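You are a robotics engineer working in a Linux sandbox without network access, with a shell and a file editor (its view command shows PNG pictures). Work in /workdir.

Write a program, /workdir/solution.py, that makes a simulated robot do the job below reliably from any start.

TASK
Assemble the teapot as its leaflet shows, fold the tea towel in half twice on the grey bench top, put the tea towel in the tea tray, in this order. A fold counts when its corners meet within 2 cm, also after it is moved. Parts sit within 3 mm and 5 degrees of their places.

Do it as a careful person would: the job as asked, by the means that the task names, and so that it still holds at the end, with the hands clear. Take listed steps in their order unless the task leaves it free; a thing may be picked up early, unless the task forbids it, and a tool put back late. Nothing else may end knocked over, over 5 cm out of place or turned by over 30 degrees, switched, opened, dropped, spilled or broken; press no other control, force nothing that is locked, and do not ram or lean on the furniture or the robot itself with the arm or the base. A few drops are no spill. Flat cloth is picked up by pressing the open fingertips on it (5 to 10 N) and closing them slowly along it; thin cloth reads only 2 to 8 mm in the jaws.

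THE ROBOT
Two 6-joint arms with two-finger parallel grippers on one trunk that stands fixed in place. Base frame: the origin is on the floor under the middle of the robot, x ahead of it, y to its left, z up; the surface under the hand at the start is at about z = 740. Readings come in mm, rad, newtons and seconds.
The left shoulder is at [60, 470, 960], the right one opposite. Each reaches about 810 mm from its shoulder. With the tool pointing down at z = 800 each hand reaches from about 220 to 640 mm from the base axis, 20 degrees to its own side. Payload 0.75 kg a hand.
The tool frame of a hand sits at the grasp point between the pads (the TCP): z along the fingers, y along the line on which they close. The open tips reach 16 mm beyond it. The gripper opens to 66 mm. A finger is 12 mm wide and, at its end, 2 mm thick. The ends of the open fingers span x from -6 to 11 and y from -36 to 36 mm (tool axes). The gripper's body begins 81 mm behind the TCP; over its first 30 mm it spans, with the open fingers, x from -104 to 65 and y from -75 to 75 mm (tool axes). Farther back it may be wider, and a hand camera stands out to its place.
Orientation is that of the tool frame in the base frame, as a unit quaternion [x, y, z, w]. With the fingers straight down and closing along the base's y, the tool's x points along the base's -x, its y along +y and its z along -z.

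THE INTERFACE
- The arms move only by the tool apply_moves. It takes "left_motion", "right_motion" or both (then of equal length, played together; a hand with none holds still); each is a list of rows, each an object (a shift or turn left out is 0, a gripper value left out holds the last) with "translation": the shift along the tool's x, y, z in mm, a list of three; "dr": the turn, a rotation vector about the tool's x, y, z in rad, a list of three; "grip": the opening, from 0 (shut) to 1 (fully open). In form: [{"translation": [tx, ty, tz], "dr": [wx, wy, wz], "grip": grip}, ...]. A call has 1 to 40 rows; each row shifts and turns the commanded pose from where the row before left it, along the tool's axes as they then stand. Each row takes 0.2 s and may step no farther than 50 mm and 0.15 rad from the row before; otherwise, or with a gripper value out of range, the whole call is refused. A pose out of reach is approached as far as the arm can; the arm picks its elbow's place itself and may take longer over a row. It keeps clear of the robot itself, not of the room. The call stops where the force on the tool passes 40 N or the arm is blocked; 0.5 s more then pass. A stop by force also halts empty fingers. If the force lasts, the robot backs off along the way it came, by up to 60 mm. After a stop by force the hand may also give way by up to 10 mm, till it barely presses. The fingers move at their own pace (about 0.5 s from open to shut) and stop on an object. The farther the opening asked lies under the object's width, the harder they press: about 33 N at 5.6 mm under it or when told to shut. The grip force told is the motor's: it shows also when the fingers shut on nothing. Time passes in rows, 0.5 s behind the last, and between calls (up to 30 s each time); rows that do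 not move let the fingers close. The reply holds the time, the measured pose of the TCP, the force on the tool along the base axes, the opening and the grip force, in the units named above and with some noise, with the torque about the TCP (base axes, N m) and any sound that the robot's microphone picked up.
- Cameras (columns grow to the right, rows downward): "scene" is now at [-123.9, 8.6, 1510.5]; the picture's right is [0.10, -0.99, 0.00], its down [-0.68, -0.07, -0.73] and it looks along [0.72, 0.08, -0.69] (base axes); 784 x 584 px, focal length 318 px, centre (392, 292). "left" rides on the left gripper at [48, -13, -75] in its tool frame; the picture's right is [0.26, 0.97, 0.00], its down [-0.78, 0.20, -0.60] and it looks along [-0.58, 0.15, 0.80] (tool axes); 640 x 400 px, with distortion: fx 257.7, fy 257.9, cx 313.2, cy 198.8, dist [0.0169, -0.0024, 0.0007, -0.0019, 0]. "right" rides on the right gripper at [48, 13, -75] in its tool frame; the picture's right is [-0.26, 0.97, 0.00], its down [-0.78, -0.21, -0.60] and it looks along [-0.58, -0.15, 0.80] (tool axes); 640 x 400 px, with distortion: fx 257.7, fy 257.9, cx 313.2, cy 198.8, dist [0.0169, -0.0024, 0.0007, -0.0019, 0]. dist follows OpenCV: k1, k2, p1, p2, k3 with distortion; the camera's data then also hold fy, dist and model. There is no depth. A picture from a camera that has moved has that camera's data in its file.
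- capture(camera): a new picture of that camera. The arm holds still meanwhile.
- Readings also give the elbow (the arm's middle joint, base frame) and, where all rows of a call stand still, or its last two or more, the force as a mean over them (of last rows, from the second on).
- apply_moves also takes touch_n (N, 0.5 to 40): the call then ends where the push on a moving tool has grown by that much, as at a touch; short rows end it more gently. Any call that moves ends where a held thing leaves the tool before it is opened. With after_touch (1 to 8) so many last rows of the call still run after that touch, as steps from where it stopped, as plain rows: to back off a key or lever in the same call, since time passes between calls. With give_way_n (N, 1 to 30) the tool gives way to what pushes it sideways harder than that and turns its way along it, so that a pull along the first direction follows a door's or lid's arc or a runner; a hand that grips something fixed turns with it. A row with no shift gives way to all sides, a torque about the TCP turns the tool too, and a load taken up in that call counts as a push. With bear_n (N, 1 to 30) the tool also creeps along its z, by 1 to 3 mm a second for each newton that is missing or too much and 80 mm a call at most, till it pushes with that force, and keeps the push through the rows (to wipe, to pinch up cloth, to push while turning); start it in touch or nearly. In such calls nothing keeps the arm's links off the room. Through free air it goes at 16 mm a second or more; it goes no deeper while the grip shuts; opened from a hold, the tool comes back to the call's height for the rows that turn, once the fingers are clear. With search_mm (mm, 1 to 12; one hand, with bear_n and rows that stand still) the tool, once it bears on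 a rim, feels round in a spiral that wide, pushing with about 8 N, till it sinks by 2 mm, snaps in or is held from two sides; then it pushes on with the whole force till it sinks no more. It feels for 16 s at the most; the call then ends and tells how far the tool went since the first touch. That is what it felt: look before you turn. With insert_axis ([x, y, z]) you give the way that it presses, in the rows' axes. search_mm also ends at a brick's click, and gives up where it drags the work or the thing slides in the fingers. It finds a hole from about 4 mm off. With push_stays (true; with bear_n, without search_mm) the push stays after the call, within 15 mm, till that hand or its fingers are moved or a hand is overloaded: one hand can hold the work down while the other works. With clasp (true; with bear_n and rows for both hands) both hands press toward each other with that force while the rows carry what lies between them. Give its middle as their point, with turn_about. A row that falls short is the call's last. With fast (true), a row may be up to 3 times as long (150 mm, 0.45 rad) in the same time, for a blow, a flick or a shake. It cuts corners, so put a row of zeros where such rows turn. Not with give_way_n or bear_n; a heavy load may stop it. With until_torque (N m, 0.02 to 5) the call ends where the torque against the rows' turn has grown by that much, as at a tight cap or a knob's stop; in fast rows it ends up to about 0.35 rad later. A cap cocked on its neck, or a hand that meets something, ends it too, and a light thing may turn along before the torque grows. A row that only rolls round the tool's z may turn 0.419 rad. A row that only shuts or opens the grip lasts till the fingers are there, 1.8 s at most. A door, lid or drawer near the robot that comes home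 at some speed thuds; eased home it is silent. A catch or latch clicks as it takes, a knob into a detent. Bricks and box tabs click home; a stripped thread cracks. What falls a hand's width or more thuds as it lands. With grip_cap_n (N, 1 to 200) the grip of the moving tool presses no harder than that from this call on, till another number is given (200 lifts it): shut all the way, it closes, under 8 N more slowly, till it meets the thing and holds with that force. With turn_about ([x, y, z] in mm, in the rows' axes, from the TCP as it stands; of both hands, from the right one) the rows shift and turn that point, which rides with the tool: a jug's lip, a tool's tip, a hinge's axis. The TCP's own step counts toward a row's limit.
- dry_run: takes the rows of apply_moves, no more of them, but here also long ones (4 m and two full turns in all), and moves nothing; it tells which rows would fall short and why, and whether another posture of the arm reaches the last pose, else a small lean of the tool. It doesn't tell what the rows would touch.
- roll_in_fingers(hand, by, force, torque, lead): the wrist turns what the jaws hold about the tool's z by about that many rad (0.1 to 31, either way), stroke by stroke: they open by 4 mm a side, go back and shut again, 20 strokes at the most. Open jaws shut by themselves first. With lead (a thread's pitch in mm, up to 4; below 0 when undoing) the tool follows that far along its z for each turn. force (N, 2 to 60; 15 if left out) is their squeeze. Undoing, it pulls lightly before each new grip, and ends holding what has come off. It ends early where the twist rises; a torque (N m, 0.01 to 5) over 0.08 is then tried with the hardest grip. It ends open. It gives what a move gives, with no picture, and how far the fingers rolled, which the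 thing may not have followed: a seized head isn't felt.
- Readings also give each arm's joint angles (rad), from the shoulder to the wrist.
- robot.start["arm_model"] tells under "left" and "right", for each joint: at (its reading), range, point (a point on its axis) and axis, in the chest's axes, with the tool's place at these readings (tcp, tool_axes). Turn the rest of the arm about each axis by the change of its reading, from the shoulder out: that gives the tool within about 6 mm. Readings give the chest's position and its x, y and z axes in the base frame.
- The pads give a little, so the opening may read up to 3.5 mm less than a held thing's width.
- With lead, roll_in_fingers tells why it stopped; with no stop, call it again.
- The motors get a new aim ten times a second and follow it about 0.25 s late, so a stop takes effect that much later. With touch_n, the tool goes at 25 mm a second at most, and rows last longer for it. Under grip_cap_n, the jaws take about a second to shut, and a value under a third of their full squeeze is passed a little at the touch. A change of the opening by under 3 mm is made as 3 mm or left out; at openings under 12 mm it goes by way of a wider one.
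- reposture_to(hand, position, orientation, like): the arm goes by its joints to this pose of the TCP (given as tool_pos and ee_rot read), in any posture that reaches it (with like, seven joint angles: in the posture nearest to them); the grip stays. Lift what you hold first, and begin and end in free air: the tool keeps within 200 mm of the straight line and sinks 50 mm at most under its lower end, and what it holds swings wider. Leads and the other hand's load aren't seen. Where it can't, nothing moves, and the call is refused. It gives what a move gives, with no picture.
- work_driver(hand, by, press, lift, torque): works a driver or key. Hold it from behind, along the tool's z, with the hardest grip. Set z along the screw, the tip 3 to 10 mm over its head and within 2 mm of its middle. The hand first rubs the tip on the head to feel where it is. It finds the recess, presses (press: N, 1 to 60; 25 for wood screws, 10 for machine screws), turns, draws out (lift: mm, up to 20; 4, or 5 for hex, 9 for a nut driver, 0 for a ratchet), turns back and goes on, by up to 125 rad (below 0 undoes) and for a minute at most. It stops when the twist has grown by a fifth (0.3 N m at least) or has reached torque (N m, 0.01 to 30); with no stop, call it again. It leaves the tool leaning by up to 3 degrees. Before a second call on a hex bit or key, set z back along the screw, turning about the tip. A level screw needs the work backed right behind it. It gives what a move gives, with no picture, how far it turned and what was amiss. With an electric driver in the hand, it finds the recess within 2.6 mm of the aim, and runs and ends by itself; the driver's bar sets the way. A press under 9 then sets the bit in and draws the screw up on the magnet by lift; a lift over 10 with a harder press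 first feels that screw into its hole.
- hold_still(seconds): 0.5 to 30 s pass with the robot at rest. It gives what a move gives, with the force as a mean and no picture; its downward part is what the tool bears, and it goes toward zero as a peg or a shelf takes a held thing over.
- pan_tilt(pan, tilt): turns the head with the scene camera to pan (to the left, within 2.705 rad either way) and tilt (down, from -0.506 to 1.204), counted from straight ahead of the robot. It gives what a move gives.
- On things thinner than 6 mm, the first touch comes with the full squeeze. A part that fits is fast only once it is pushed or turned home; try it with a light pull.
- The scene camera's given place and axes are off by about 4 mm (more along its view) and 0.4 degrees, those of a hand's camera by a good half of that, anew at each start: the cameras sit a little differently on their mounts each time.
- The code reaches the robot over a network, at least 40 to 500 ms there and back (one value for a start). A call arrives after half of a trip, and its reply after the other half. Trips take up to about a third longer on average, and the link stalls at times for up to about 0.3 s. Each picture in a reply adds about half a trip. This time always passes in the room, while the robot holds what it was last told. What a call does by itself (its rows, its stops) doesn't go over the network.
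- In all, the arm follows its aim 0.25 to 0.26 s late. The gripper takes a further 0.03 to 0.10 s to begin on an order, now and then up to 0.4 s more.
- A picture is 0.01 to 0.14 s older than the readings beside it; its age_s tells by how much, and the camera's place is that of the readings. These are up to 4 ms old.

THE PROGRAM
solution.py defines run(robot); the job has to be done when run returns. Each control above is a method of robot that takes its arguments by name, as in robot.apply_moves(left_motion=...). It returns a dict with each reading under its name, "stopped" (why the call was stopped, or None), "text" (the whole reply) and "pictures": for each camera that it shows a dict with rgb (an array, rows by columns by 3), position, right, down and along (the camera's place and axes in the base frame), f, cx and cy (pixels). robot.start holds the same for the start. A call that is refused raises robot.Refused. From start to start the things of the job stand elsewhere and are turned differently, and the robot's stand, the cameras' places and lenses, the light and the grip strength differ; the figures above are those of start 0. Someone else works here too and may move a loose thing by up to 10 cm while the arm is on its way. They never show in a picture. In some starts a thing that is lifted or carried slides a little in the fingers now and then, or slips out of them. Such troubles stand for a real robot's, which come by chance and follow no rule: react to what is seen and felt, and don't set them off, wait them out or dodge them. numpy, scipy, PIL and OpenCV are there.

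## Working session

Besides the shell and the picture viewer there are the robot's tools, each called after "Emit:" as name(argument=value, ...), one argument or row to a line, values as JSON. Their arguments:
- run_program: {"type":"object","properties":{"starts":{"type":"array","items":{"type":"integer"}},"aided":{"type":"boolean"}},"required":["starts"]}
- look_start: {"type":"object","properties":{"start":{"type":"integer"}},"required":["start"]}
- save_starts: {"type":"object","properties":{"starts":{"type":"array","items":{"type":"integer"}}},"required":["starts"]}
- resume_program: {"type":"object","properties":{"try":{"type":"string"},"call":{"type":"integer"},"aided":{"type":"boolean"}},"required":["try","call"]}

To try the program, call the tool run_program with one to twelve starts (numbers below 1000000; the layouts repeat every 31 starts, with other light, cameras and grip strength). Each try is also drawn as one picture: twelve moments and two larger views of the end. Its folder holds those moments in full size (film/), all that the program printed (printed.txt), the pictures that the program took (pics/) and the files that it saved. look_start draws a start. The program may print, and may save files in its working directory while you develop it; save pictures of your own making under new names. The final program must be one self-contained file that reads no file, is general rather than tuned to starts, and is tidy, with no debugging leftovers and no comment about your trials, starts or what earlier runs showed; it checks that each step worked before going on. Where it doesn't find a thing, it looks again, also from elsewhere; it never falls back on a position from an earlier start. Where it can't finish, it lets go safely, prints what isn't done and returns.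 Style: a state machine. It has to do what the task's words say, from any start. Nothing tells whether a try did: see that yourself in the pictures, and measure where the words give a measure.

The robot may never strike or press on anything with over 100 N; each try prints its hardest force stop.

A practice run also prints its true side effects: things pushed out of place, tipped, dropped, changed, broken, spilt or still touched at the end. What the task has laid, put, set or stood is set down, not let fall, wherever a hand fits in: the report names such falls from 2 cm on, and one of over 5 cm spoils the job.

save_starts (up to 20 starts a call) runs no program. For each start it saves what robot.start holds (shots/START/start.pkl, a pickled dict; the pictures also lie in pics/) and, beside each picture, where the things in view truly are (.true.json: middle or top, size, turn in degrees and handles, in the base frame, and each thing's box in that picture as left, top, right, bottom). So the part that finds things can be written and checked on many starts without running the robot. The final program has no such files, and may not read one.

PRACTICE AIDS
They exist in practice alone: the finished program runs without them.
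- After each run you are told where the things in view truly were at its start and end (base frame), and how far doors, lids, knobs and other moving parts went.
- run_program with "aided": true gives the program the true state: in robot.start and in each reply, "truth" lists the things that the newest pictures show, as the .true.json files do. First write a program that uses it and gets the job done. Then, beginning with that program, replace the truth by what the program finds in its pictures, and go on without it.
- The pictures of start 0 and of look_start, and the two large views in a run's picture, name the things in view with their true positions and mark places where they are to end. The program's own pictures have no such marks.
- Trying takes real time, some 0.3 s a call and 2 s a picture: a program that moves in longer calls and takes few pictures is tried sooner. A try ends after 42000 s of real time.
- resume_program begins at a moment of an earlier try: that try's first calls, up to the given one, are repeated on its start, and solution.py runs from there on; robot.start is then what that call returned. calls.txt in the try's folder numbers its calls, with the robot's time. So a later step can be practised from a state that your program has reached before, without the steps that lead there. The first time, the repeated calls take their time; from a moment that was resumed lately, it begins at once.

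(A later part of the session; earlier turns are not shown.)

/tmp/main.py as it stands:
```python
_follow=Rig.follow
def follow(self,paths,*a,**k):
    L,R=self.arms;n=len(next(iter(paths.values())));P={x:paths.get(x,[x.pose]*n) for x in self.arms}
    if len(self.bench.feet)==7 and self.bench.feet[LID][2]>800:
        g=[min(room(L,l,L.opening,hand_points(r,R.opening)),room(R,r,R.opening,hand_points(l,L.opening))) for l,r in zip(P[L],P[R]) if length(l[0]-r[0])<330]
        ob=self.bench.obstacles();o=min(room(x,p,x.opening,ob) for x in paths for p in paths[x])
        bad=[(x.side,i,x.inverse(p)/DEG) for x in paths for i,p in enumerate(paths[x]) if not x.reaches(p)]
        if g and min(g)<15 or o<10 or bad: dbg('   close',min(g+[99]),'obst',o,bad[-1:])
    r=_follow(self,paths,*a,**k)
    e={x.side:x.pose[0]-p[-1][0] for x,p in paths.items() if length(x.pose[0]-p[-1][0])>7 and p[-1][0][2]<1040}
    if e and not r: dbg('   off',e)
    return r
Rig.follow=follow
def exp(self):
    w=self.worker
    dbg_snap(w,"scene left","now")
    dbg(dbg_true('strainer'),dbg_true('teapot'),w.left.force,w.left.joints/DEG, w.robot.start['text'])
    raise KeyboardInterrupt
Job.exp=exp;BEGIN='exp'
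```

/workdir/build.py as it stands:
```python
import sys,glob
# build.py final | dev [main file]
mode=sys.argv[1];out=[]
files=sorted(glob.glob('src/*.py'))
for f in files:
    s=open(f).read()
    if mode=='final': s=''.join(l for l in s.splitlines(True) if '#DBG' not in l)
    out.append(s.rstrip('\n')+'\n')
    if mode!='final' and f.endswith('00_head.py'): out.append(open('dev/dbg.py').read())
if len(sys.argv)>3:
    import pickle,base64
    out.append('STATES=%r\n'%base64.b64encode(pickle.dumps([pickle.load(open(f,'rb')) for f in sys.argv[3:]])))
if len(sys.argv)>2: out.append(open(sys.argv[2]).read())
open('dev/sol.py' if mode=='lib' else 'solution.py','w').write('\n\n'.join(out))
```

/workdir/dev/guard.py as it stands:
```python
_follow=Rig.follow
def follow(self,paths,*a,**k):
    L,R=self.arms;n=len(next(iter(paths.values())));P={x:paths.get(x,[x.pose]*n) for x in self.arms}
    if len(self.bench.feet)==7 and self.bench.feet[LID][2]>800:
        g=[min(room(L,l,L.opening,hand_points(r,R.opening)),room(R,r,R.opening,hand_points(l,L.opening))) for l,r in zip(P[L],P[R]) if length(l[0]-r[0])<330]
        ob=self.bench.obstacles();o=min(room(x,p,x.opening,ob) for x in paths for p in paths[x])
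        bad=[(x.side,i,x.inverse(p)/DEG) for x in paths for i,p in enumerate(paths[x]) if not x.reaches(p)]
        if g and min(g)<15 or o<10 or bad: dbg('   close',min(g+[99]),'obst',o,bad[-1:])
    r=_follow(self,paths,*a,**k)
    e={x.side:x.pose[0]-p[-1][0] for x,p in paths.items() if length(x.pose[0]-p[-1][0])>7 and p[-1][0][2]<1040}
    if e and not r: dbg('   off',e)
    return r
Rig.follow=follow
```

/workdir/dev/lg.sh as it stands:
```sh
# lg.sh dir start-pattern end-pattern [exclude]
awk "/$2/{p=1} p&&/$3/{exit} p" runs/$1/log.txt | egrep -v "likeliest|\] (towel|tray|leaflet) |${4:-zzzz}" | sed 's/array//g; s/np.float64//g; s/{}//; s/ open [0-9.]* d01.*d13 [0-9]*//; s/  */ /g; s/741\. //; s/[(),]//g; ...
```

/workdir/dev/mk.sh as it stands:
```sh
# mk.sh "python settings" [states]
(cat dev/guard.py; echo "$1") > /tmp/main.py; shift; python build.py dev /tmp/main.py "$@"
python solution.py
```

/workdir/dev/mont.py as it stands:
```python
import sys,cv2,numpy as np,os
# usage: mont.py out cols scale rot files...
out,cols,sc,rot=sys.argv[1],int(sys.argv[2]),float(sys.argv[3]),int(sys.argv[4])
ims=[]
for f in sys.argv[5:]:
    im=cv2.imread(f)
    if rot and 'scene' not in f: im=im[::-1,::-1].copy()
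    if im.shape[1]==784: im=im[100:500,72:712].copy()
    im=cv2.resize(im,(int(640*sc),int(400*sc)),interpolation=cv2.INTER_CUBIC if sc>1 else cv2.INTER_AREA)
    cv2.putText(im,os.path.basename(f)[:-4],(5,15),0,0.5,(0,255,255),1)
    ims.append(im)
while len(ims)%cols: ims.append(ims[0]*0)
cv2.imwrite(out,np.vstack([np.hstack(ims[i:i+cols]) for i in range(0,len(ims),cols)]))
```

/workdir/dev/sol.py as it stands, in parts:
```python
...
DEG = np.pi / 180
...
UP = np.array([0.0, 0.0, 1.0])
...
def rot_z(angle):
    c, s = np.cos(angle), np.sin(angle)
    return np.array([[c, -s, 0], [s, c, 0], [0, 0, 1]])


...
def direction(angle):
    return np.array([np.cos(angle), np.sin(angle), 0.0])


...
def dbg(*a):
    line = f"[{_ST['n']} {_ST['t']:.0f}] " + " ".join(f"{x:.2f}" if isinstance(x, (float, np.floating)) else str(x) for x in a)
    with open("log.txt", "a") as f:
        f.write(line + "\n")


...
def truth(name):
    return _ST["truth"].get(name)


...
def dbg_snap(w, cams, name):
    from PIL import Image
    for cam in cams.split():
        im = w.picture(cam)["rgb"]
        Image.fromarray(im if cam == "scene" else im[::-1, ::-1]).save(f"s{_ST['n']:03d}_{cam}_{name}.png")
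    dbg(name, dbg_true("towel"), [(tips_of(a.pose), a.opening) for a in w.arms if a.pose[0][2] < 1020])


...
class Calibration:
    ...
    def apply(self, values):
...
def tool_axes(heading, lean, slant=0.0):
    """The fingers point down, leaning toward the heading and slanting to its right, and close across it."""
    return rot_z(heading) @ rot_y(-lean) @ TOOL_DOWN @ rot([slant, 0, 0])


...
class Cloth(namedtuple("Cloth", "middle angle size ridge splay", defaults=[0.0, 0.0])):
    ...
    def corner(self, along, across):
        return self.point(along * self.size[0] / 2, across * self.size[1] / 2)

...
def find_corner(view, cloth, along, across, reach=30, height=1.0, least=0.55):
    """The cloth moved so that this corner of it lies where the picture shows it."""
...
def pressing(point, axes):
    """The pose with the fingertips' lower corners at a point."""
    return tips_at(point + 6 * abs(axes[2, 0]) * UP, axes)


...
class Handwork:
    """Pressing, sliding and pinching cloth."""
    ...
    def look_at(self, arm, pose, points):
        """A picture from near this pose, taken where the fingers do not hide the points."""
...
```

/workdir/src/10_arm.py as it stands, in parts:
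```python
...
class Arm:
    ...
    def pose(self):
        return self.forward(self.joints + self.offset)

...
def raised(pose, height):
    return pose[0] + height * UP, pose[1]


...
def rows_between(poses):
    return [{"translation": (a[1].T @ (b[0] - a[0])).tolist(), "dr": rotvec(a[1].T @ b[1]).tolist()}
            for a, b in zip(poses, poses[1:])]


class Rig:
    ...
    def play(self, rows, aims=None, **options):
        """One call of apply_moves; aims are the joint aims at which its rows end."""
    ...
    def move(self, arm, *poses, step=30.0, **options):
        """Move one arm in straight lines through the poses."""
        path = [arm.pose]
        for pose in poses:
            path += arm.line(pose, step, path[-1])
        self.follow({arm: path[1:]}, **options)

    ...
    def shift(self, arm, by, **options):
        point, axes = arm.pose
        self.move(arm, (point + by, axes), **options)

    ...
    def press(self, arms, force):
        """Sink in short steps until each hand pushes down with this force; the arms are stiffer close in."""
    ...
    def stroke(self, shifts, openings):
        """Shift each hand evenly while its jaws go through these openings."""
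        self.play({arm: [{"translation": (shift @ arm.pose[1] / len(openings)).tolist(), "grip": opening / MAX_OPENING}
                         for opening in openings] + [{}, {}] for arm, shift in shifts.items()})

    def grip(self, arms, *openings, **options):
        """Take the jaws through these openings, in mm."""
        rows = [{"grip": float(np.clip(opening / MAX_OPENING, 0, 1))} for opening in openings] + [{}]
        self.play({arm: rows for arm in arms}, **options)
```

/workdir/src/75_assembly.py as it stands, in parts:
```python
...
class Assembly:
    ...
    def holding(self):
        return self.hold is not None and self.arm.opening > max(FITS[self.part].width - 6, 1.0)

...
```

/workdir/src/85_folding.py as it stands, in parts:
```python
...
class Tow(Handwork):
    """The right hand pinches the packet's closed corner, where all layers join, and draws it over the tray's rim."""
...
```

```bash
cd /workdir && cat dev/tw3.py; python dev/tw3.py runs/06[2458]* | cut -c1-260; d=runs/068_start233; e=runs/068_start235; python dev/mont.py /tmp/m.png 4 0.5 0 $(ls $d/*_pinched.png | tail -1) $d/*lifted.png $d/*right_towing.png $d/*towed.png $(ls $e/*_pinched.png | tail -1) $e/*lifted.png $e/*right_towing.png $e/*towed.png $d/*scene_towing.png $d/*loose.png $e/*scene_towing.png $e/*loose.png
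```

```text
import sys,re,glob,numpy as np
# tow: corners relative to the bottom one, in the packet's frame (along, across), frame from the diagonal
DI=np.arctan2(136,-196)
for d in sys.argv[1:]:
    L=open(d+'/log.txt').read().split('\n');on=False;out=[];last=None;ang=None
    for l in L:
        if 'STATE put_in_tray' in l: on=True;pre=last
        m=re.match(r'\[(\d+) \d+\] (see|pinched|lifted|towing|over|towed|loose) .*?TRUE (\[\[.*?\]\]) top (\S+)',l)
        if m:
            c=np.array(eval(m[3]),float);last=c
            if on and np.linalg.norm(c[:,None]-c,axis=2).max()<70:
                t=[np.array(eval(x)) for x in re.findall(r'array\((\[.*?\])\)',l)]
                if t: v=t[-1]-c.mean(0);ang=np.arctan2(v[1],v[0])-DI
                if ang is None: continue
                R=np.array([[np.cos(ang),-np.sin(ang)],[np.sin(ang),np.cos(ang)]])
                f=lambda c:(c[:,:2]-c[1,:2])@R
                if not out: base=f(pre);out.append('pre'+str(base[[0,3,2]].round().astype(int).tolist()).replace(' ','')+' w%s'%re.findall(r'\), (\S+?)\)\]',l)[-1])
                out.append(m[2][:6]+str((f(c)-base)[[0,3,2]].round().astype(int).tolist()).replace(' ','')+('%.0f'%np.degrees(ang%(2*np.pi)) if t else ' =%.0f'%np.linalg.norm(c[:,None]-c,axis=2).max()))
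                if m[2]=='see': on=False
    if out: print(d[5:],*out)
062_start112 pre[[6,0],[5,-6],[4,-6]] w3.1 pinche[[1,0],[1,2],[1,3]]92 lifted[[0,0],[0,1],[1,2]]91 towing[[-3,1],[-3,4],[-1,5]]93 towed[[-1,1],[0,4],[2,4]]157 loose[[-1,2],[-1,4],[2,5]]158 see[[-1,2],[-1,4],[2,5]] =7
062_start117 pre[[5,-2],[6,-7],[3,-6]] w7.3 pinche[[0,0],[0,3],[-7,3]]112 lifted[[1,0],[1,3],[-9,4]]110 towing[[0,2],[-4,10],[-14,12]]120 towed[[0,4],[-3,12],[-15,15]]183 loose[[0,3],[-2,12],[-13,14]]185 see[[0,3],[-2,12],[-13,14]] =17
062_start118 pre[[6,0],[9,-8],[8,-8]] w5.1 pinche[[0,-1],[1,5],[-2,7]]104 lifted[[0,0],[1,5],[-4,7]]102 towing[[-1,1],[0,8],[-8,9]]107 towed[[0,1],[2,8],[-6,11]]165 loose[[0,2],[2,8],[-6,11]]166 see[[0,2],[2,8],[-6,11]] =12
062_start119 pre[[6,-3],[6,-3],[4,-4]] w5.7 pinche[[0,0],[0,2],[-2,5]]124 lifted[[0,0],[0,2],[-2,5]]123 towing[[0,1],[-5,12],[-13,16]]129 towed[[1,3],[-4,16],[-12,20]]183 loose[[0,3],[-5,16],[-10,20]]184 see[[0,3],[-5,16],[-10,20]] =19
062_start120 pre[[5,0],[3,-9],[0,-9]] w3.8 pinche[[1,0],[2,4],[0,4]]114 lifted[[0,0],[1,4],[-1,5]]113 towing[[-1,2],[-1,5],[-3,7]]113 towed[[0,2],[1,6],[-1,9]]175 loose[[1,2],[1,6],[0,9]]177 see[[1,2],[1,6],[0,9]] =10
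062_start121 pre[[7,0],[7,-7],[4,-8]] w3.8 pinche[[1,-1],[0,1],[-1,4]]125 lifted[[0,0],[-1,2],[-3,5]]122 towing[[-3,-1],[-6,3],[-6,5]]116 towed[[-3,2],[-3,7],[-4,11]]160 loose[[-2,2],[-4,6],[-5,12]]162 see[[-2,2],[-4,6],[-5,12]] =13
062_start122 pre[[5,-1],[7,-9],[6,-9]] w3.4 pinche[[0,0],[1,6],[-2,9]]105 lifted[[0,0],[2,6],[-1,10]]104 towing[[-2,3],[-2,10],[-3,13]]116 towed[[0,3],[2,10],[-1,14]]171 loose[[0,3],[2,9],[1,13]]172 see[[0,3],[2,9],[1,13]] =9
062_start123 pre[[7,0],[11,-7],[10,-5]] w3.4 pinche[[1,0],[0,5],[-5,9]]117 lifted[[0,0],[0,6],[-6,10]]115 towing[[-1,2],[-5,10],[-15,13]]126 towed[[-2,1],[-6,11],[-17,15]]187 loose[[-1,1],[-6,11],[-15,14]]188 see[[-1,1],[-6,11],[-15,14]] =13
062_start124 pre[[6,-2],[-1,-8],[-2,-9]] w4.3 pinche[[0,1],[0,1],[1,2]]111 lifted[[-1,1],[0,1],[-1,3]]110 towing[[-1,2],[-3,3],[-7,5]]112 towed[[-1,3],[-1,4],[-6,7]]178 loose[[-1,3],[-2,4],[-6,7]]179 see[[-1,3],[-2,4],[-6,7]] =14
062_start125 pre[[7,-1],[-5,-6],[-9,-6]] w3.7 pinche[[0,1],[1,2],[1,2]]107 lifted[[0,1],[1,2],[0,2]]105 towing[[0,2],[-2,4],[0,5]]110 towed[[-2,4],[-4,6],[0,8]]163 loose[[-1,3],[-3,6],[0,7]]164 see[[-1,3],[-3,6],[0,7]] =15
062_start126 pre[[6,0],[7,-7],[3,-6]] w3.8 pinche[[0,0],[-1,1],[-2,2]]112 lifted[[0,-1],[-2,1],[-4,1]]112 towing[[-1,2],[-5,6],[-11,7]]120 towed[[-1,3],[-6,7],[-12,10]]180 loose[[-1,3],[-6,7],[-9,9]]180 see[[-1,3],[-6,7],[-9,9]] =12
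062_start135 pre[[6,-1],[5,-3],[1,-5]] w11.5 pinche[[-1,-1],[-1,-1],[-1,1]]112 lifted[[0,-1],[-1,-1],[-1,1]]112 towing[[-1,1],[-3,2],[-4,4]]116 towed[[-1,2],[-2,4],[-2,6]]163 loose[[-1,2],[-2,3],[-2,6]]164 see[[-1,2],[-2,3],[-2,6]] =6
064_start190 pre[[5,-3],[5,-9],[4,-9]] w4.1 pinche[[-1,0],[0,2],[-2,4]]112 lifted[[-1,0],[-1,3],[-4,5]]112 towing[[-2,4],[-4,8],[-11,10]]122 towed[[-3,5],[-4,10],[-12,13]]165 loose[[-3,5],[-4,10],[-10,13]]166 see[[-3,5],[-4,10],[-10,13]] =10
064_start191 pre[[6,-1],[4,-10],[3,-10]] w10.9 pinche[[1,1],[0,1],[1,2]]111 lifted[[1,1],[1,1],[1,2]]108 towing[[-1,3],[-1,4],[0,5]]109 towed[[-1,2],[0,3],[2,4]]166 loose[[0,3],[0,4],[3,5]]167 see[[0,3],[0,4],[3,5]] =8
064_start197 pre[[6,-3],[-1,-9],[-2,-8]] w4.4 pinche[[0,1],[0,1],[-1,3]]112 lifted[[0,0],[0,0],[-2,2]]111 towing[[-1,2],[-3,7],[-8,6]]119 towed[[0,3],[-1,9],[-8,12]]164 loose[[-2,4],[-2,10],[-7,12]]166 see[[-2,4],[-2,10],[-7,12]] =15
065_start129 pre[[3,-2],[23,26],[13,6]] w2.8 pinche[[0,-1],[1,1],[-6,2]]109 lifted[[0,-1],[1,0],[-6,1]]107 towing[[0,0],[-8,4],[-6,3]]110 towed[[0,1],[1,3],[-5,5]]165 loose[[-1,1],[2,3],[-5,5]]166 see[[-1,1],[2,3],[-5,5]] =38
065_start146 pre[[7,0],[7,-4],[5,-4]] w3.3 pinche[[1,-1],[2,1],[1,2]]121 lifted[[0,0],[1,2],[1,2]]120 towing[[-2,0],[-3,3],[-3,3]]118 towed[[-1,1],[-1,4],[-1,5]]182 loose[[-1,1],[-1,4],[0,4]]183 see[[-1,1],[-1,4],[0,4]] =7
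068_start217 pre[[6,-1],[3,-4],[-1,-5]] w11.2 pinche[[0,0],[0,0],[1,1]]111 lifted[[0,0],[0,0],[0,1]]110 towing[[-1,1],[-2,2],[1,3]]113 towed[[0,2],[1,1],[4,3]]177 loose[[0,1],[1,2],[4,4]]177 see[[0,1],[1,2],[4,4]] =6
068_start218 pre[[4,-3],[-1,-4],[-4,-4]] w3.4 pinche[[-1,0],[-1,0],[-7,2]]109 lifted[[-1,1],[-1,1],[-10,4]]109 towing[[-1,4],[-3,7],[-14,9]]118 towed[[-1,4],[-3,8],[-16,12]]176 loose[[-1,4],[-2,9],[-14,11]]176 see[[-1,4],[-2,9],[-14,11]] =22
068_start219 pre[[5,1],[1,-5],[-2,-3]] w4.2 pinche[[1,0],[0,3],[1,2]]105 lifted[[0,0],[0,3],[0,2]]104 towing[[-1,2],[-4,6],[-4,4]]116 towed[[0,2],[-4,7],[-5,6]]178 loose[[0,1],[-4,7],[-3,7]]179 see[[0,1],[-4,7],[-3,7]] =11
068_start220 pre[[4,0],[6,-6],[2,-8]] w9.6 pinche[[1,0],[0,1],[1,2]]111 lifted[[1,0],[0,1],[1,3]]110 towing[[-1,1],[-4,4],[-1,6]]108 towed[[0,1],[-1,3],[1,5]]157 loose[[0,1],[-1,2],[1,5]]159 see[[0,1],[-1,2],[1,5]] =10
068_start233 pre[[6,-3],[-1,-7],[-3,-8]] w3.6 pinche[[1,1],[1,2],[-6,7]]97 lifted[[0,0],[0,2],[-7,6]]96 towing[[0,2],[-3,11],[-14,14]]115 towed[[0,4],[-2,12],[-14,18]]161 loose[[0,4],[-2,12],[-13,17]]161 see[[0,4],[-2,12],[-13,17]] =24
068_start234 pre[[5,-2],[6,-6],[2,-5]] w10.8 pinche[[-1,0],[-1,0],[-3,1]]119 lifted[[0,0],[0,0],[-2,1]]118 towing[[-1,1],[-3,1],[-4,1]]116 towed[[0,2],[-2,2],[-2,3]]175 loose[[0,2],[-1,2],[-2,3]]176 see[[0,2],[-1,2],[-2,3]] =7
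068_start235 pre[[8,0],[11,-5],[9,-3]] w12.2 pinche[[1,0],[1,3],[-3,4]]116 lifted[[0,1],[0,3],[-3,4]]116 towing[[0,1],[-9,7],[-12,8]]118 towed[[-1,2],[-11,12],[-22,14]]175 loose[[0,2],[-10,12],[-20,14]]176 see[[0,2],[-10,12],[-20,14]] =21
068_start237 pre[[5,-1],[3,-7],[2,-7]] w11.1 pinche[[1,0],[1,0],[0,1]]110 lifted[[0,0],[0,0],[0,0]]109 towing[[0,0],[-1,2],[-3,2]]121 towed[[1,1],[0,3],[-2,4]]180 loose[[1,2],[0,3],[-2,5]]181 see[[1,2],[0,3],[-2,5]] =7
```

View /tmp/m.png

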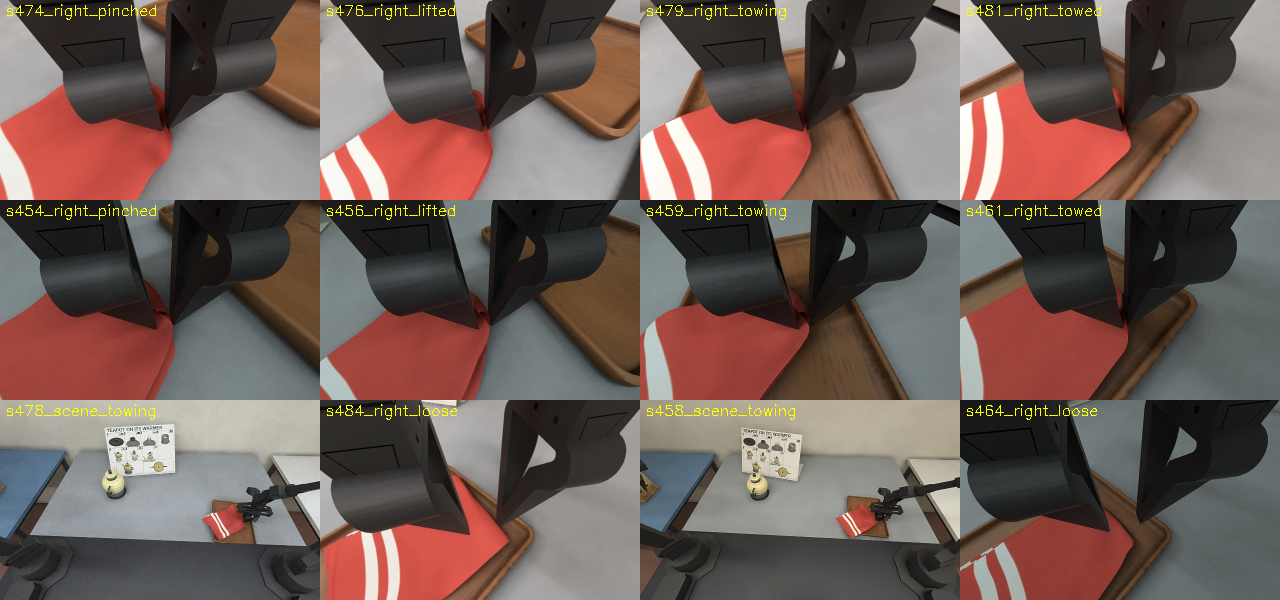

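```bash
cd /workdir && cat > dev/x4.py <<'E'
PLAN=[(44,5,5,0),(44,10,10,0),(44,16,16,0),(44,0,25,5),(44,24,24,0),(44,0,30,7)]*3
def corners(): return np.array(truth('towel')['own_corners'])
def exp(self, packet):
    worker, arm = self.worker, self.worker.right
    heading = packet.angle + self.DIAGONAL
    for gap,lo,hi,dz in PLAN:
        worker.grip([arm], gap, grip_cap_n=200)
        _, above = self.holding(packet.corner(-1, 1) + 70 * UP, heading)
        packet = find_corner(self.look_at(arm, above, [packet.corner(-1, 1)]), packet, -1, 1, height=8,least=0.3)
        c0=corners()
        lean=np.arcsin(-above[1][2,0])
        G=np.linspace(gap,0,15)
        A=[tool_axes(heading+np.pi/2,lean,-np.clip(np.arcsin(dz/max(g,dz,1)),lo*DEG,hi*DEG)) for g in G]
        inner=packet.corner(-1,1)+5*direction(heading)-UP+gap*A[0][:,1]
        P=[pressing(inner-g/2*a[:,1],a) for g,a in zip(G,A)]
        P=[raised(p,(g*a[2,1]-gap*A[0][2,1])*(g*a[2,1]>4.5)+(4.5-gap*A[0][2,1])*(g*a[2,1]<=4.5<gap*A[0][2,1])) for p,g,a in zip(P,G,A)]
        worker.move(arm, raised(P[0], 40), step=15)
        self.press({arm:P[0]})
        rows=rows_between(P)
        for r,g in zip(rows,G[1:]): r['grip']=g/66
        with suppress(StepFailed): worker.play({arm:rows+[{},{}]})
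        worker.grip([arm],0,grip_cap_n=200);w=arm.opening;f=arm.force
        p=arm.pose
        worker.shift(arm, 30 * UP, step=10)
        dbg_snap(worker, "right", "lifted");w2=arm.opening
        worker.move(arm,raised(p,6),step=6)
        worker.stroke({arm: -10 * arm.pose[1][:, 1]}, arm.opening + np.array([7, 14, 21]))
        worker.shift(arm, 60 * UP, step=12)
        c=corners();d=((c-c0)-(c-c0)[1])@rot_z(packet.angle)
        dbg("RES",(gap,lo,hi,dz),w,w2,f,d[[3,2],:2].ravel(),((c-c0)[1]@rot_z(packet.angle))[:2])
    raise KeyboardInterrupt
Tow.run=exp
E
grep "STATE put_in" runs/068_start233/log.txt runs/068_start218/log.txt runs/068_start235/log.txt; sh dev/mk.sh "$(cat dev/x4.py)" runs/068_start233/state$(grep "STATE put_in" runs/068_start233/log.txt | sed 's/\[//; s/ .*//').pkl
```

```text
runs/068_start233/log.txt:[462 876] STATE put_in_tray
runs/068_start218/log.txt:[466 1006] STATE put_in_tray
runs/068_start235/log.txt:[442 918] STATE put_in_tray
```

Emit:
resume_program(
  try="068_start233",
  call=462,
  aided=true,
)

```text
start 233: the program ran to its end; ended at 1929 s after 645 calls; force stops 12, the hardest at 60 N; side effects: none; picture: runs/070_start233/film.png
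truly, at the start (base frame, mm): teapot warmer base middle [522.0, 301.0, 746.0], turned -57.0 degrees; candle dish middle [621.0, -113.0, 746.0], turned -37.0 degrees; tealight middle [668.0, -352.0, 748.0], turned 43.0 degrees; warmer ring middle [605.0, 514.0, 762.0], turned -173.0 degrees; enamel teapot middle [309.0, 396.0, 786.0], turned -87.0 degrees; tea strainer middle [479.0, 461.0, 773.0], turned 159.0 degrees; teapot lid middle [595.0, -461.0, 756.0], turned 149.0 degrees; tea towel middle [391.0, -21.0, 741.0], its own corners [[244.0, -226.0, 741.0], [525.0, -227.0, 741.0], [531.0, 175.0, 741.0], [250.0, 176.0, 743.0]], 100% lying open; grey bench top top [550.0, 0.0, 740.0], turned -90.0 degrees; tray top [334.0, -352.0, 746.0], turned -98.0 degrees; tea tray middle [334.0, -352.0, 749.0], turned -98.0 degrees
truly, at the end (base frame, mm): teapot warmer base middle [522.0, 301.0, 746.0], turned -57.0 degrees; tealight middle [522.0, 301.0, 758.0], turned 129.0 degrees; warmer ring middle [522.0, 302.0, 768.0], turned 161.0 degrees; enamel teapot middle [522.0, 303.0, 831.0], turned 180.0 degrees; tea strainer middle [522.0, 303.0, 855.0], turned 140.0 degrees; teapot lid middle [522.0, 303.0, 897.0], turned -117.0 degrees; tea towel middle [574.0, 138.0, 754.0], its own corners [[616.0, 249.0, 743.0], [615.0, 248.0, 741.0], [591.0, 220.0, 747.0], [608.0, 232.0, 744.0]], 25% lying open; grey bench top top [550.0, 0.0, 740.0], turned -90.0 degrees; tray top [527.0, 26.0, 746.0], turned -140.0 degrees
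put_in_tray: stopped in row 5 (right hand): the force on the tool passed its limit at 47 N (the readings are from after the stop); the commanded pose is now the measured one
put_in_tray: stopped in row 8 (right hand): the force on the tool passed its limit at 41 N (the readings are from after the stop); the commanded pose is now the measured one
put_in_tray: stopped in row 8 (right hand): the force on the tool passed its limit at 46 N (the readings are from after the stop); the commanded pose is now the measured one
put_in_tray: stopped in row 9 (right hand): the force on the tool passed its limit at 41 N (the readings are from after the stop); the commanded pose is now the measured one
put_in_tray: stopped in row 9 (right hand): the force on the tool passed its limit at 40 N (the readings are from after the stop); the commanded pose is now the measured one
put_in_tray: stopped in row 6 (right hand): the held thing left the tool; the commanded pose is now the measured one
slide_towel: no hand can slide the tea towel
slide_towel: no hand can slide the tea towel
Not done: put it in the tea tray
```

```bash
cd /workdir && egrep "RES|FAIL" runs/070_start233/log.txt | cut -c1-220;  python dev/mont.py /tmp/m.png 6 0.33 0 runs/070_start233/*lifted.png
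```

```text
[16 903] RES (44, 5, 5, 0) 3.80 3.60 [-2.2 -4.7  8.5] [ 1.  -0.1 -1.7  3.2] [-1.   0.1]
[33 926] RES (44, 10, 10, 0) 3.60 3.10 [-0.7 -0.2  4.7] [-0.6  4.1 -2.5  5.3] [-18.4   6.9]
[49 949] RES (44, 16, 16, 0) 3.10 3.10 [ 2.2  1.9 -0.2] [-1.   0.1 -0.9  1.1] [-20.8   3.1]
[56 957] FAILED stopped in row 5 (right hand): the force on the tool passed its limit at 47 N (the readings are from after the stop); the commanded pose is now the measured one 
[90 1022] RES (44, 5, 5, 0) 3.80 3.60 [-2.3 -3.9  7.5] [ 0.   0.  -2.2 -0.5] [-1.4  2.4]
[107 1045] RES (44, 10, 10, 0) 3.80 3.80 [0.5 0.2 2.3] [-0.5  2.2 -1.2  3.4] [-22.7   8.1]
[121 1067] RES (44, 16, 16, 0) 3.60 3.10 [-2.2 -1.6  2.8] [ 0.   0.   0.7 -1.2] [-3.9  1. ]
[135 1089] RES (44, 0, 25, 5) 4.20 3.80 [-0.9 -0.8  1.4] [0.3 1.  0.  0. ] [-1.2 -0.7]
[142 1098] FAILED stopped in row 8 (right hand): the force on the tool passed its limit at 41 N (the readings are from after the stop); the commanded pose is now the measured one 
[178 1165] RES (44, 5, 5, 0) 3.40 3.40 [-1.2 -4.   7.4] [0.  0.  0.3 1. ] [-5.8  1.6]
[193 1188] RES (44, 10, 10, 0) 3.40 3.10 [-1.5 -2.8  2.2] [ 0.   0.  -0.3 -1. ] [ 1.9 -0.5]
[208 1209] RES (44, 16, 16, 0) 3.80 3.80 [ 0.1 -0.1  0.1] [0.3 1.  0.3 1. ] [-25.4   5.8]
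[222 1231] RES (44, 0, 25, 5) 4.20 4.00 [ 0.1 -0.7  3.1] [ 0.   0.  -1.   0.3] [-4.8  1.3]
[229 1241] FAILED stopped in row 8 (right hand): the force on the tool passed its limit at 46 N (the readings are from after the stop); the commanded pose is now the measured one 
[264 1308] RES (44, 5, 5, 0) 3.60 3.60 [-2.9 -4.4  7.6] [ 0.7 -1.2  1.  -0.3] [-2.4  2.7]
[279 1330] RES (44, 10, 10, 0) 5.00 4.80 [-2.3 -2.9  2.8] [0.3 1.  0.  0. ] [-1.2 -0.7]
[296 1354] RES (44, 16, 16, 0) 4.00 3.80 [0.3 0.3 2.8] [-1.   0.3  0.   0. ] [-27.3   6.3]
[310 1376] RES (44, 0, 25, 5) 4.00 3.80 [0.3 0.2 3.2] [ 0.   0.  -1.   0.3] [-2.9  0.8]
[317 1386] FAILED stopped in row 9 (right hand): the force on the tool passed its limit at 41 N (the readings are from after the stop); the commanded pose is now the measured one 
[354 1455] RES (44, 5, 5, 0) 3.40 3.10 [-1.7 -3.7  6.9] [0.2 1.  1.2 0.7] [-3.9  1. ]
[369 1478] RES (44, 10, 10, 0) 3.40 3.40 [-1.8 -3.5  5.6] [-0.2 -1.  -2.2 -0.5] [-2.7  1.7]
[384 1500] RES (44, 16, 16, 0) 4.00 3.80 [-2.1 -3.7  2.9] [ 0.   0.   1.  -0.2] [-3.9  1. ]
[401 1525] RES (44, 0, 25, 5) 3.40 3.10 [-0.9 -1.6  2.7] [ 0.2  1.  -2.7  1.7] [-18.4  12.9]
[408 1534] FAILED stopped in row 9 (right hand): the force on the tool passed its limit at 40 N (the readings are from after the stop); the commanded pose is now the measured one 
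[442 1601] RES (44, 5, 5, 0) 5.00 4.80 [-3.6 -4.   9.5] [ 0.   0.   0.7 -1.2] [-6.1  4.6]
[458 1625] RES (44, 10, 10, 0) 4.80 4.60 [-2.8 -3.2  3.7] [0.2 1.  1.4 1.7] [-4.1 -0. ]
[474 1647] RES (44, 16, 16, 0) 3.40 3.10 [-0.1 -0.9  2.8] [ 0.5 -2.2  1.7 -1.4] [-31.8   8.7]
[488 1669] RES (44, 0, 25, 5) 12.60 10.70 [ 0.4 -0.3 11.5] [ 0.2  1.  -1.2 -0.7] [ 3.9 -0.9]
[502 1691] RES (44, 24, 24, 0) 11.10 9.40 [-2.3 -4.4 14.8] [-1.   0.2  1.  -0.2] [ 9.3 -4.3]
[516 1713] RES (44, 0, 30, 7) 12.00 10.30 [-2.  -1.4 12.2] [-0.7  1.2 -2.4  2.6] [15.5  0.4]
[531 1736] RES (44, 5, 5, 0) 8.80 8.40 [-2.9 -5.3  6.1] [-0.7  1.2 -0.3  3.2] [18.9  1.6]
[545 1758] RES (44, 10, 10, 0) 9.00 8.00 [-2.7 -5.6  4. ] [-1.   0.2 -0.5 -1.9] [17.8 -7.4]
[559 1780] RES (44, 16, 16, 0) 10.30 8.60 [-2.  -3.7  8.6] [-0.3  3.2  0.7  2.9] [17.8 -7.4]
[573 1802] RES (44, 0, 25, 5) 12.00 10.30 [-2.8 -2.9  8.5] [-0.7  1.2 -1.8  9.7] [12.4 -8.1]
[587 1824] RES (44, 24, 24, 0) 2.30 2.30 [-3.  -4.1  6.2] [-1.   0.2 -6.4  7.7] [ 9.8 -6.5]
[601 1846] RES (44, 0, 30, 7) 0.00 0.00 [-2.5 -2.7  2.5] [1.2 0.7 0.2 1. ] [ 19.4 -26.3]
[616 1869] RES (44, 5, 5, 0) 3.60 2.90 [-3.2 -4.2  8.1] [-1.   0.2 -0.2 -1. ] [3.2 0.3]
[626 1885] FAILED stopped in row 6 (right hand): the held thing left the tool; the commanded pose is now the measured one 
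[642 1925] FAILED no hand can slide the tea towel 
[645 1928] FAILED no hand can slide the tea towel 
```

```bash
cd /workdir; egrep "\] tray |STATE slide| slide " runs/070_start233/log.txt | cut -c1-140 | head -30; python dev/mont.py /tmp/m.png 6 0.33 0 runs/070_start233/*lifted.png
```

```text
[61 970] tray [ 331. -351.  754.] 81.40 0.48
[62 970] STATE slide_towel
[62 970] slide [('right', 3)] 3 [340.5 -92.  741. ] 106.16 16.27
[72 993] tray [ 331. -351.  754.] 81.40 0.48
[147 1110] tray [ 337.  -343.5  754. ] 80.50 0.56
[148 1110] STATE slide_towel
[148 1110] slide [('right', 3)] 3 [350.6 -84.7 741. ] 105.26 18.39
[160 1136] tray [ 337.  -343.5  754. ] 80.50 0.56
[234 1253] tray [ 346. -336.  754.] 80.95 0.53
[235 1253] STATE slide_towel
[235 1253] slide [('right', 3)] 3 [357.6 -77.1 741. ] 105.71 33.59
[246 1278] tray [ 346. -336.  754.] 80.95 0.53
[322 1398] tray [ 347.5 -330.   754. ] 79.60 0.54
[323 1398] STATE slide_towel
[323 1398] slide [('right', 3)] 3 [365.2 -71.5 741. ] 104.36 19.63
[335 1424] tray [ 347.5 -330.   754. ] 79.50 0.53
[413 1547] tray [ 352. -324.  754.] 79.05 0.59
[414 1547] STATE slide_towel
[414 1547] slide [('right', 3)] 3 [372.2 -65.7 741. ] 103.81 18.58
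[424 1571] tray [ 352. -324.  754.] 79.05 0.60
[631 1897] tray [443.5 -97.5 754. ] 61.85 0.44
[632 1897] STATE slide_towel
[632 1897] slide [('left', 6)] 8 [583.2 119.7 741. ] 86.61 -21.43
[641 1925] tray [526.   28.5 754. ] 40.05 0.44
[642 1925] STATE slide_towel
[642 1925] slide [('left', 1)] 8 [736.4 178.3 741. ] 64.81 -67.44
[642 1925] FAILED no hand can slide the tea towel 
[644 1928] tray [526.   28.5 754. ] 39.60 0.42
[645 1928] STATE slide_towel
[645 1928] slide [('left', 1)] 9 [750.6 239.3 741. ] 64.36 -56.92
```

View /tmp/m.png

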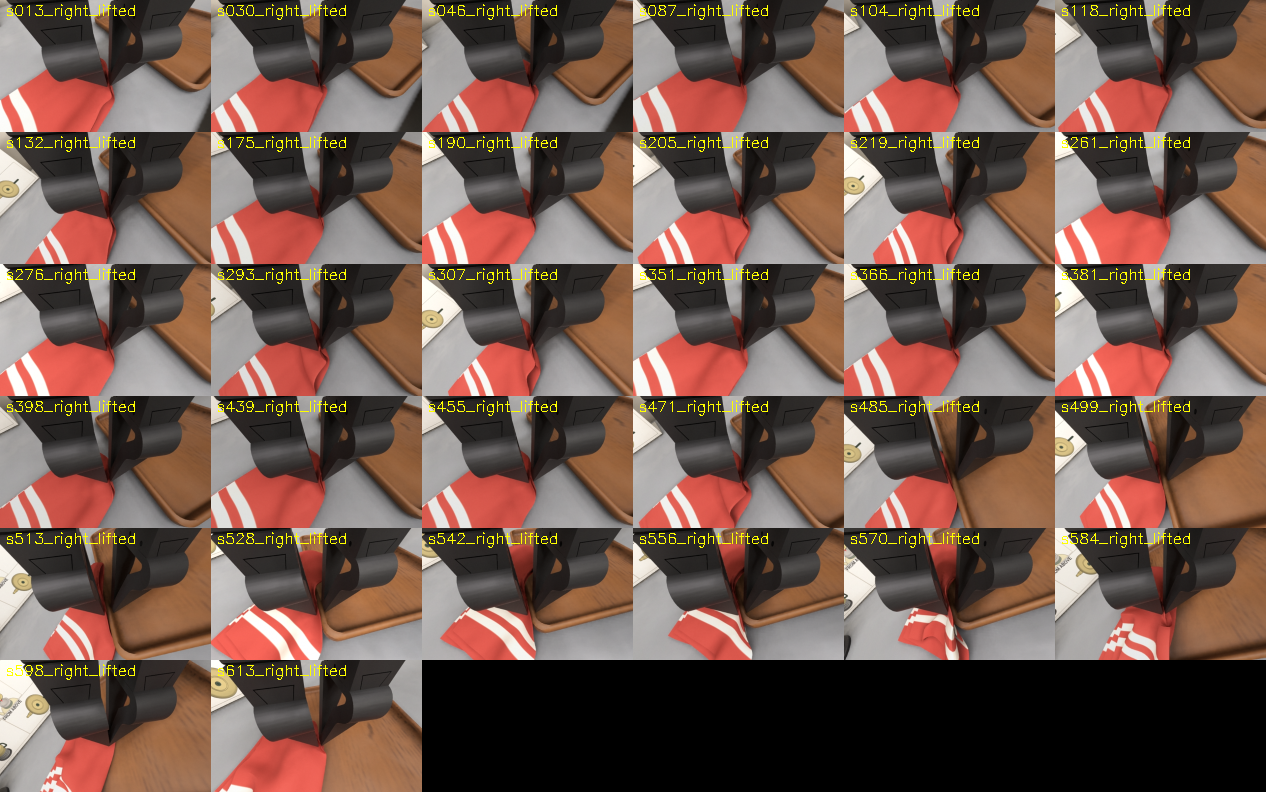

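```bash
cd /workdir && cat > dev/x5.py <<'E'
def shut(self, arms, steps, drift=0.0):
    arm=arms[0];gap=arm.opening;G=np.linspace(gap,0,15)
    dbg_snap(self.worker,"right","c")
    for k in range(1,15,2):
        with suppress(StepFailed): self.worker.stroke({arm:drift*gap/7*arm.pose[1][:,1]},G[k:k+2])
        dbg_snap(self.worker,"right","c");dbg("F",arm.force)
    self.worker.grip(arms, 0, grip_cap_n=200)
Handwork.shut=shut
_run=Tow.run
def run_(self,p):
    _run(self,p);raise KeyboardInterrupt
Tow.run=run_
E
sh dev/mk.sh "$(cat dev/x5.py)" runs/068_start233/state462.pkl
cat > dev/zoom.py <<'E'
import sys,cv2,numpy as np
ims=[cv2.resize(cv2.imread(f)[170:350,190:450],None,fx=1.25,fy=1.25,interpolation=cv2.INTER_CUBIC) for f in sys.argv[1:]]
ims=[cv2.cvtColor(cv2.createCLAHE(3,(3,3)).apply(i[...,2]),cv2.COLOR_GRAY2BGR)//2+i//2 for i in ims]
while len(ims)%4: ims.append(ims[0]*0)
cv2.imwrite('/tmp/m.png',np.vstack([np.hstack(ims[i:i+4]) for i in range(0,len(ims),4)]))
E
```

```text
(no output)
```

Emit:
resume_program(
  try="068_start233",
  call=462,
  aided=true,
)

```text
start 233: the program ran to its end; ended at 924 s after 37 calls; force stops 0; side effects: none; picture: runs/071_start233/film.png
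truly, at the start (base frame, mm): teapot warmer base middle [522.0, 301.0, 746.0], turned -57.0 degrees; candle dish middle [621.0, -113.0, 746.0], turned -37.0 degrees; tealight middle [668.0, -352.0, 748.0], turned 43.0 degrees; warmer ring middle [605.0, 514.0, 762.0], turned -173.0 degrees; enamel teapot middle [309.0, 396.0, 786.0], turned -87.0 degrees; tea strainer middle [479.0, 461.0, 773.0], turned 159.0 degrees; teapot lid middle [595.0, -461.0, 756.0], turned 149.0 degrees; tea towel middle [391.0, -21.0, 741.0], its own corners [[244.0, -226.0, 741.0], [525.0, -227.0, 741.0], [531.0, 175.0, 741.0], [250.0, 176.0, 743.0]], 100% lying open; grey bench top top [550.0, 0.0, 740.0], turned -90.0 degrees; tray top [334.0, -352.0, 746.0], turned -98.0 degrees; tea tray middle [334.0, -352.0, 749.0], turned -98.0 degrees
truly, at the end (base frame, mm): teapot warmer base middle [522.0, 301.0, 746.0], turned -57.0 degrees; warmer ring middle [522.0, 302.0, 768.0], turned 161.0 degrees; enamel teapot middle [522.0, 303.0, 831.0], turned 180.0 degrees; tea strainer middle [522.0, 303.0, 855.0], turned 140.0 degrees; teapot lid middle [522.0, 303.0, 897.0], turned -117.0 degrees; tea towel middle [344.0, -351.0, 749.0], its own corners [[266.0, -257.0, 749.0], [272.0, -258.0, 747.0], [278.0, -264.0, 752.0], [272.0, -258.0, 750.0]], 27% lying open; grey bench top top [550.0, 0.0, 740.0], turned -90.0 degrees; tray top [334.0, -352.0, 746.0], turned -98.0 degrees; tea tray middle [334.0, -352.0, 749.0], turned -98.0 degrees
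```

```bash
cd /workdir && sh dev/lg.sh 071_start233 corner zzz | sed 's/sides \[[^]]*\]//'; python dev/zoom.py runs/071_start233/s*_c.png runs/071_start233/*lifted.png runs/071_start233/*right_towing.png runs/071_start233/*towed.png runs/071_start233/*loose.png
```

```text
4 corner -1 1 0.90 [ 284 -197 ] moved [-5. -0.5] 0.00 true-seen []
10 pressed [[-0.4 1.  0.1] [-0.5 -1.7 8.7]]
11 c TRUE [[396 15 743] [394 9 741] [401 6 746] [401 9 744]] top 760  [[ 293 -180 742] 47.7]
13 c TRUE [[395 13 743] [393 7 741] [396 2 746] [398 7 744]] top 760  [[ 292 -182 741] 42.0]
13 F [-3.5 -6.3 12. ]
15 c TRUE [[395 11 743] [393 4 741] [396 0 746] [398 5 744]] top 760  [[ 294 -178 741] 34.9]
15 F [-2.3 -3.1 10.2]
17 c TRUE [[395 11 743] [393 4 741] [396 0 746] [398 5 744]] top 759  [[ 296 -175 741] 27.3]
17 F [-1.8 -3.4 6.6]
19 c TRUE [[395 10 743] [393 4 741] [396 -1 746] [398 4 744]] top 759  [[ 297 -172 741] 19.5]
19 F [-2.1 -3. 6.5]
21 c TRUE [[394 11 743] [393 5 741] [396 -2 746] [397 5 744]] top 763  [[ 299 -168 742] 13.2]
21 F [-3.1 -4.3 8.9]
23 c TRUE [[396 12 743] [394 6 741] [397 -1 746] [399 6 744]] top 765  [[ 301 -165 742] 7.1]
23 F [-2.6 -3.2 9.7]
25 c TRUE [[396 13 743] [394 6 741] [397 -1 746] [399 7 744]] top 767  [[ 302 -162 742] 4.4]
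25 F [-2.9 -4.1 9.6]
27 pinched TRUE [[396 13 743] [394 6 741] [397 -1 746] [399 7 744]] top 767  [[ 302 -162 742] 4.4]
29 lifted TRUE [[396 12 743] [395 6 741] [397 -2 746] [399 6 744]] top 796  [[ 303 -160 775] 3.4]
32 towing TRUE [[337 -197 741] [338 -203 741] [342 -211 751] [340 -204 744]] top 798  [[ 316  -393 777] 3.4]
34 towed TRUE [[268 -257 749] [274 -258 747] [280 -265 752] [273 -259 750]] top 774  [[ 396 -422 754] 3.4]
37 loose TRUE [[266 -257 749] [272 -258 747] [278 -264 752] [272 -258 750]] top 763  [[ 400  -427 811] 24.4]
```

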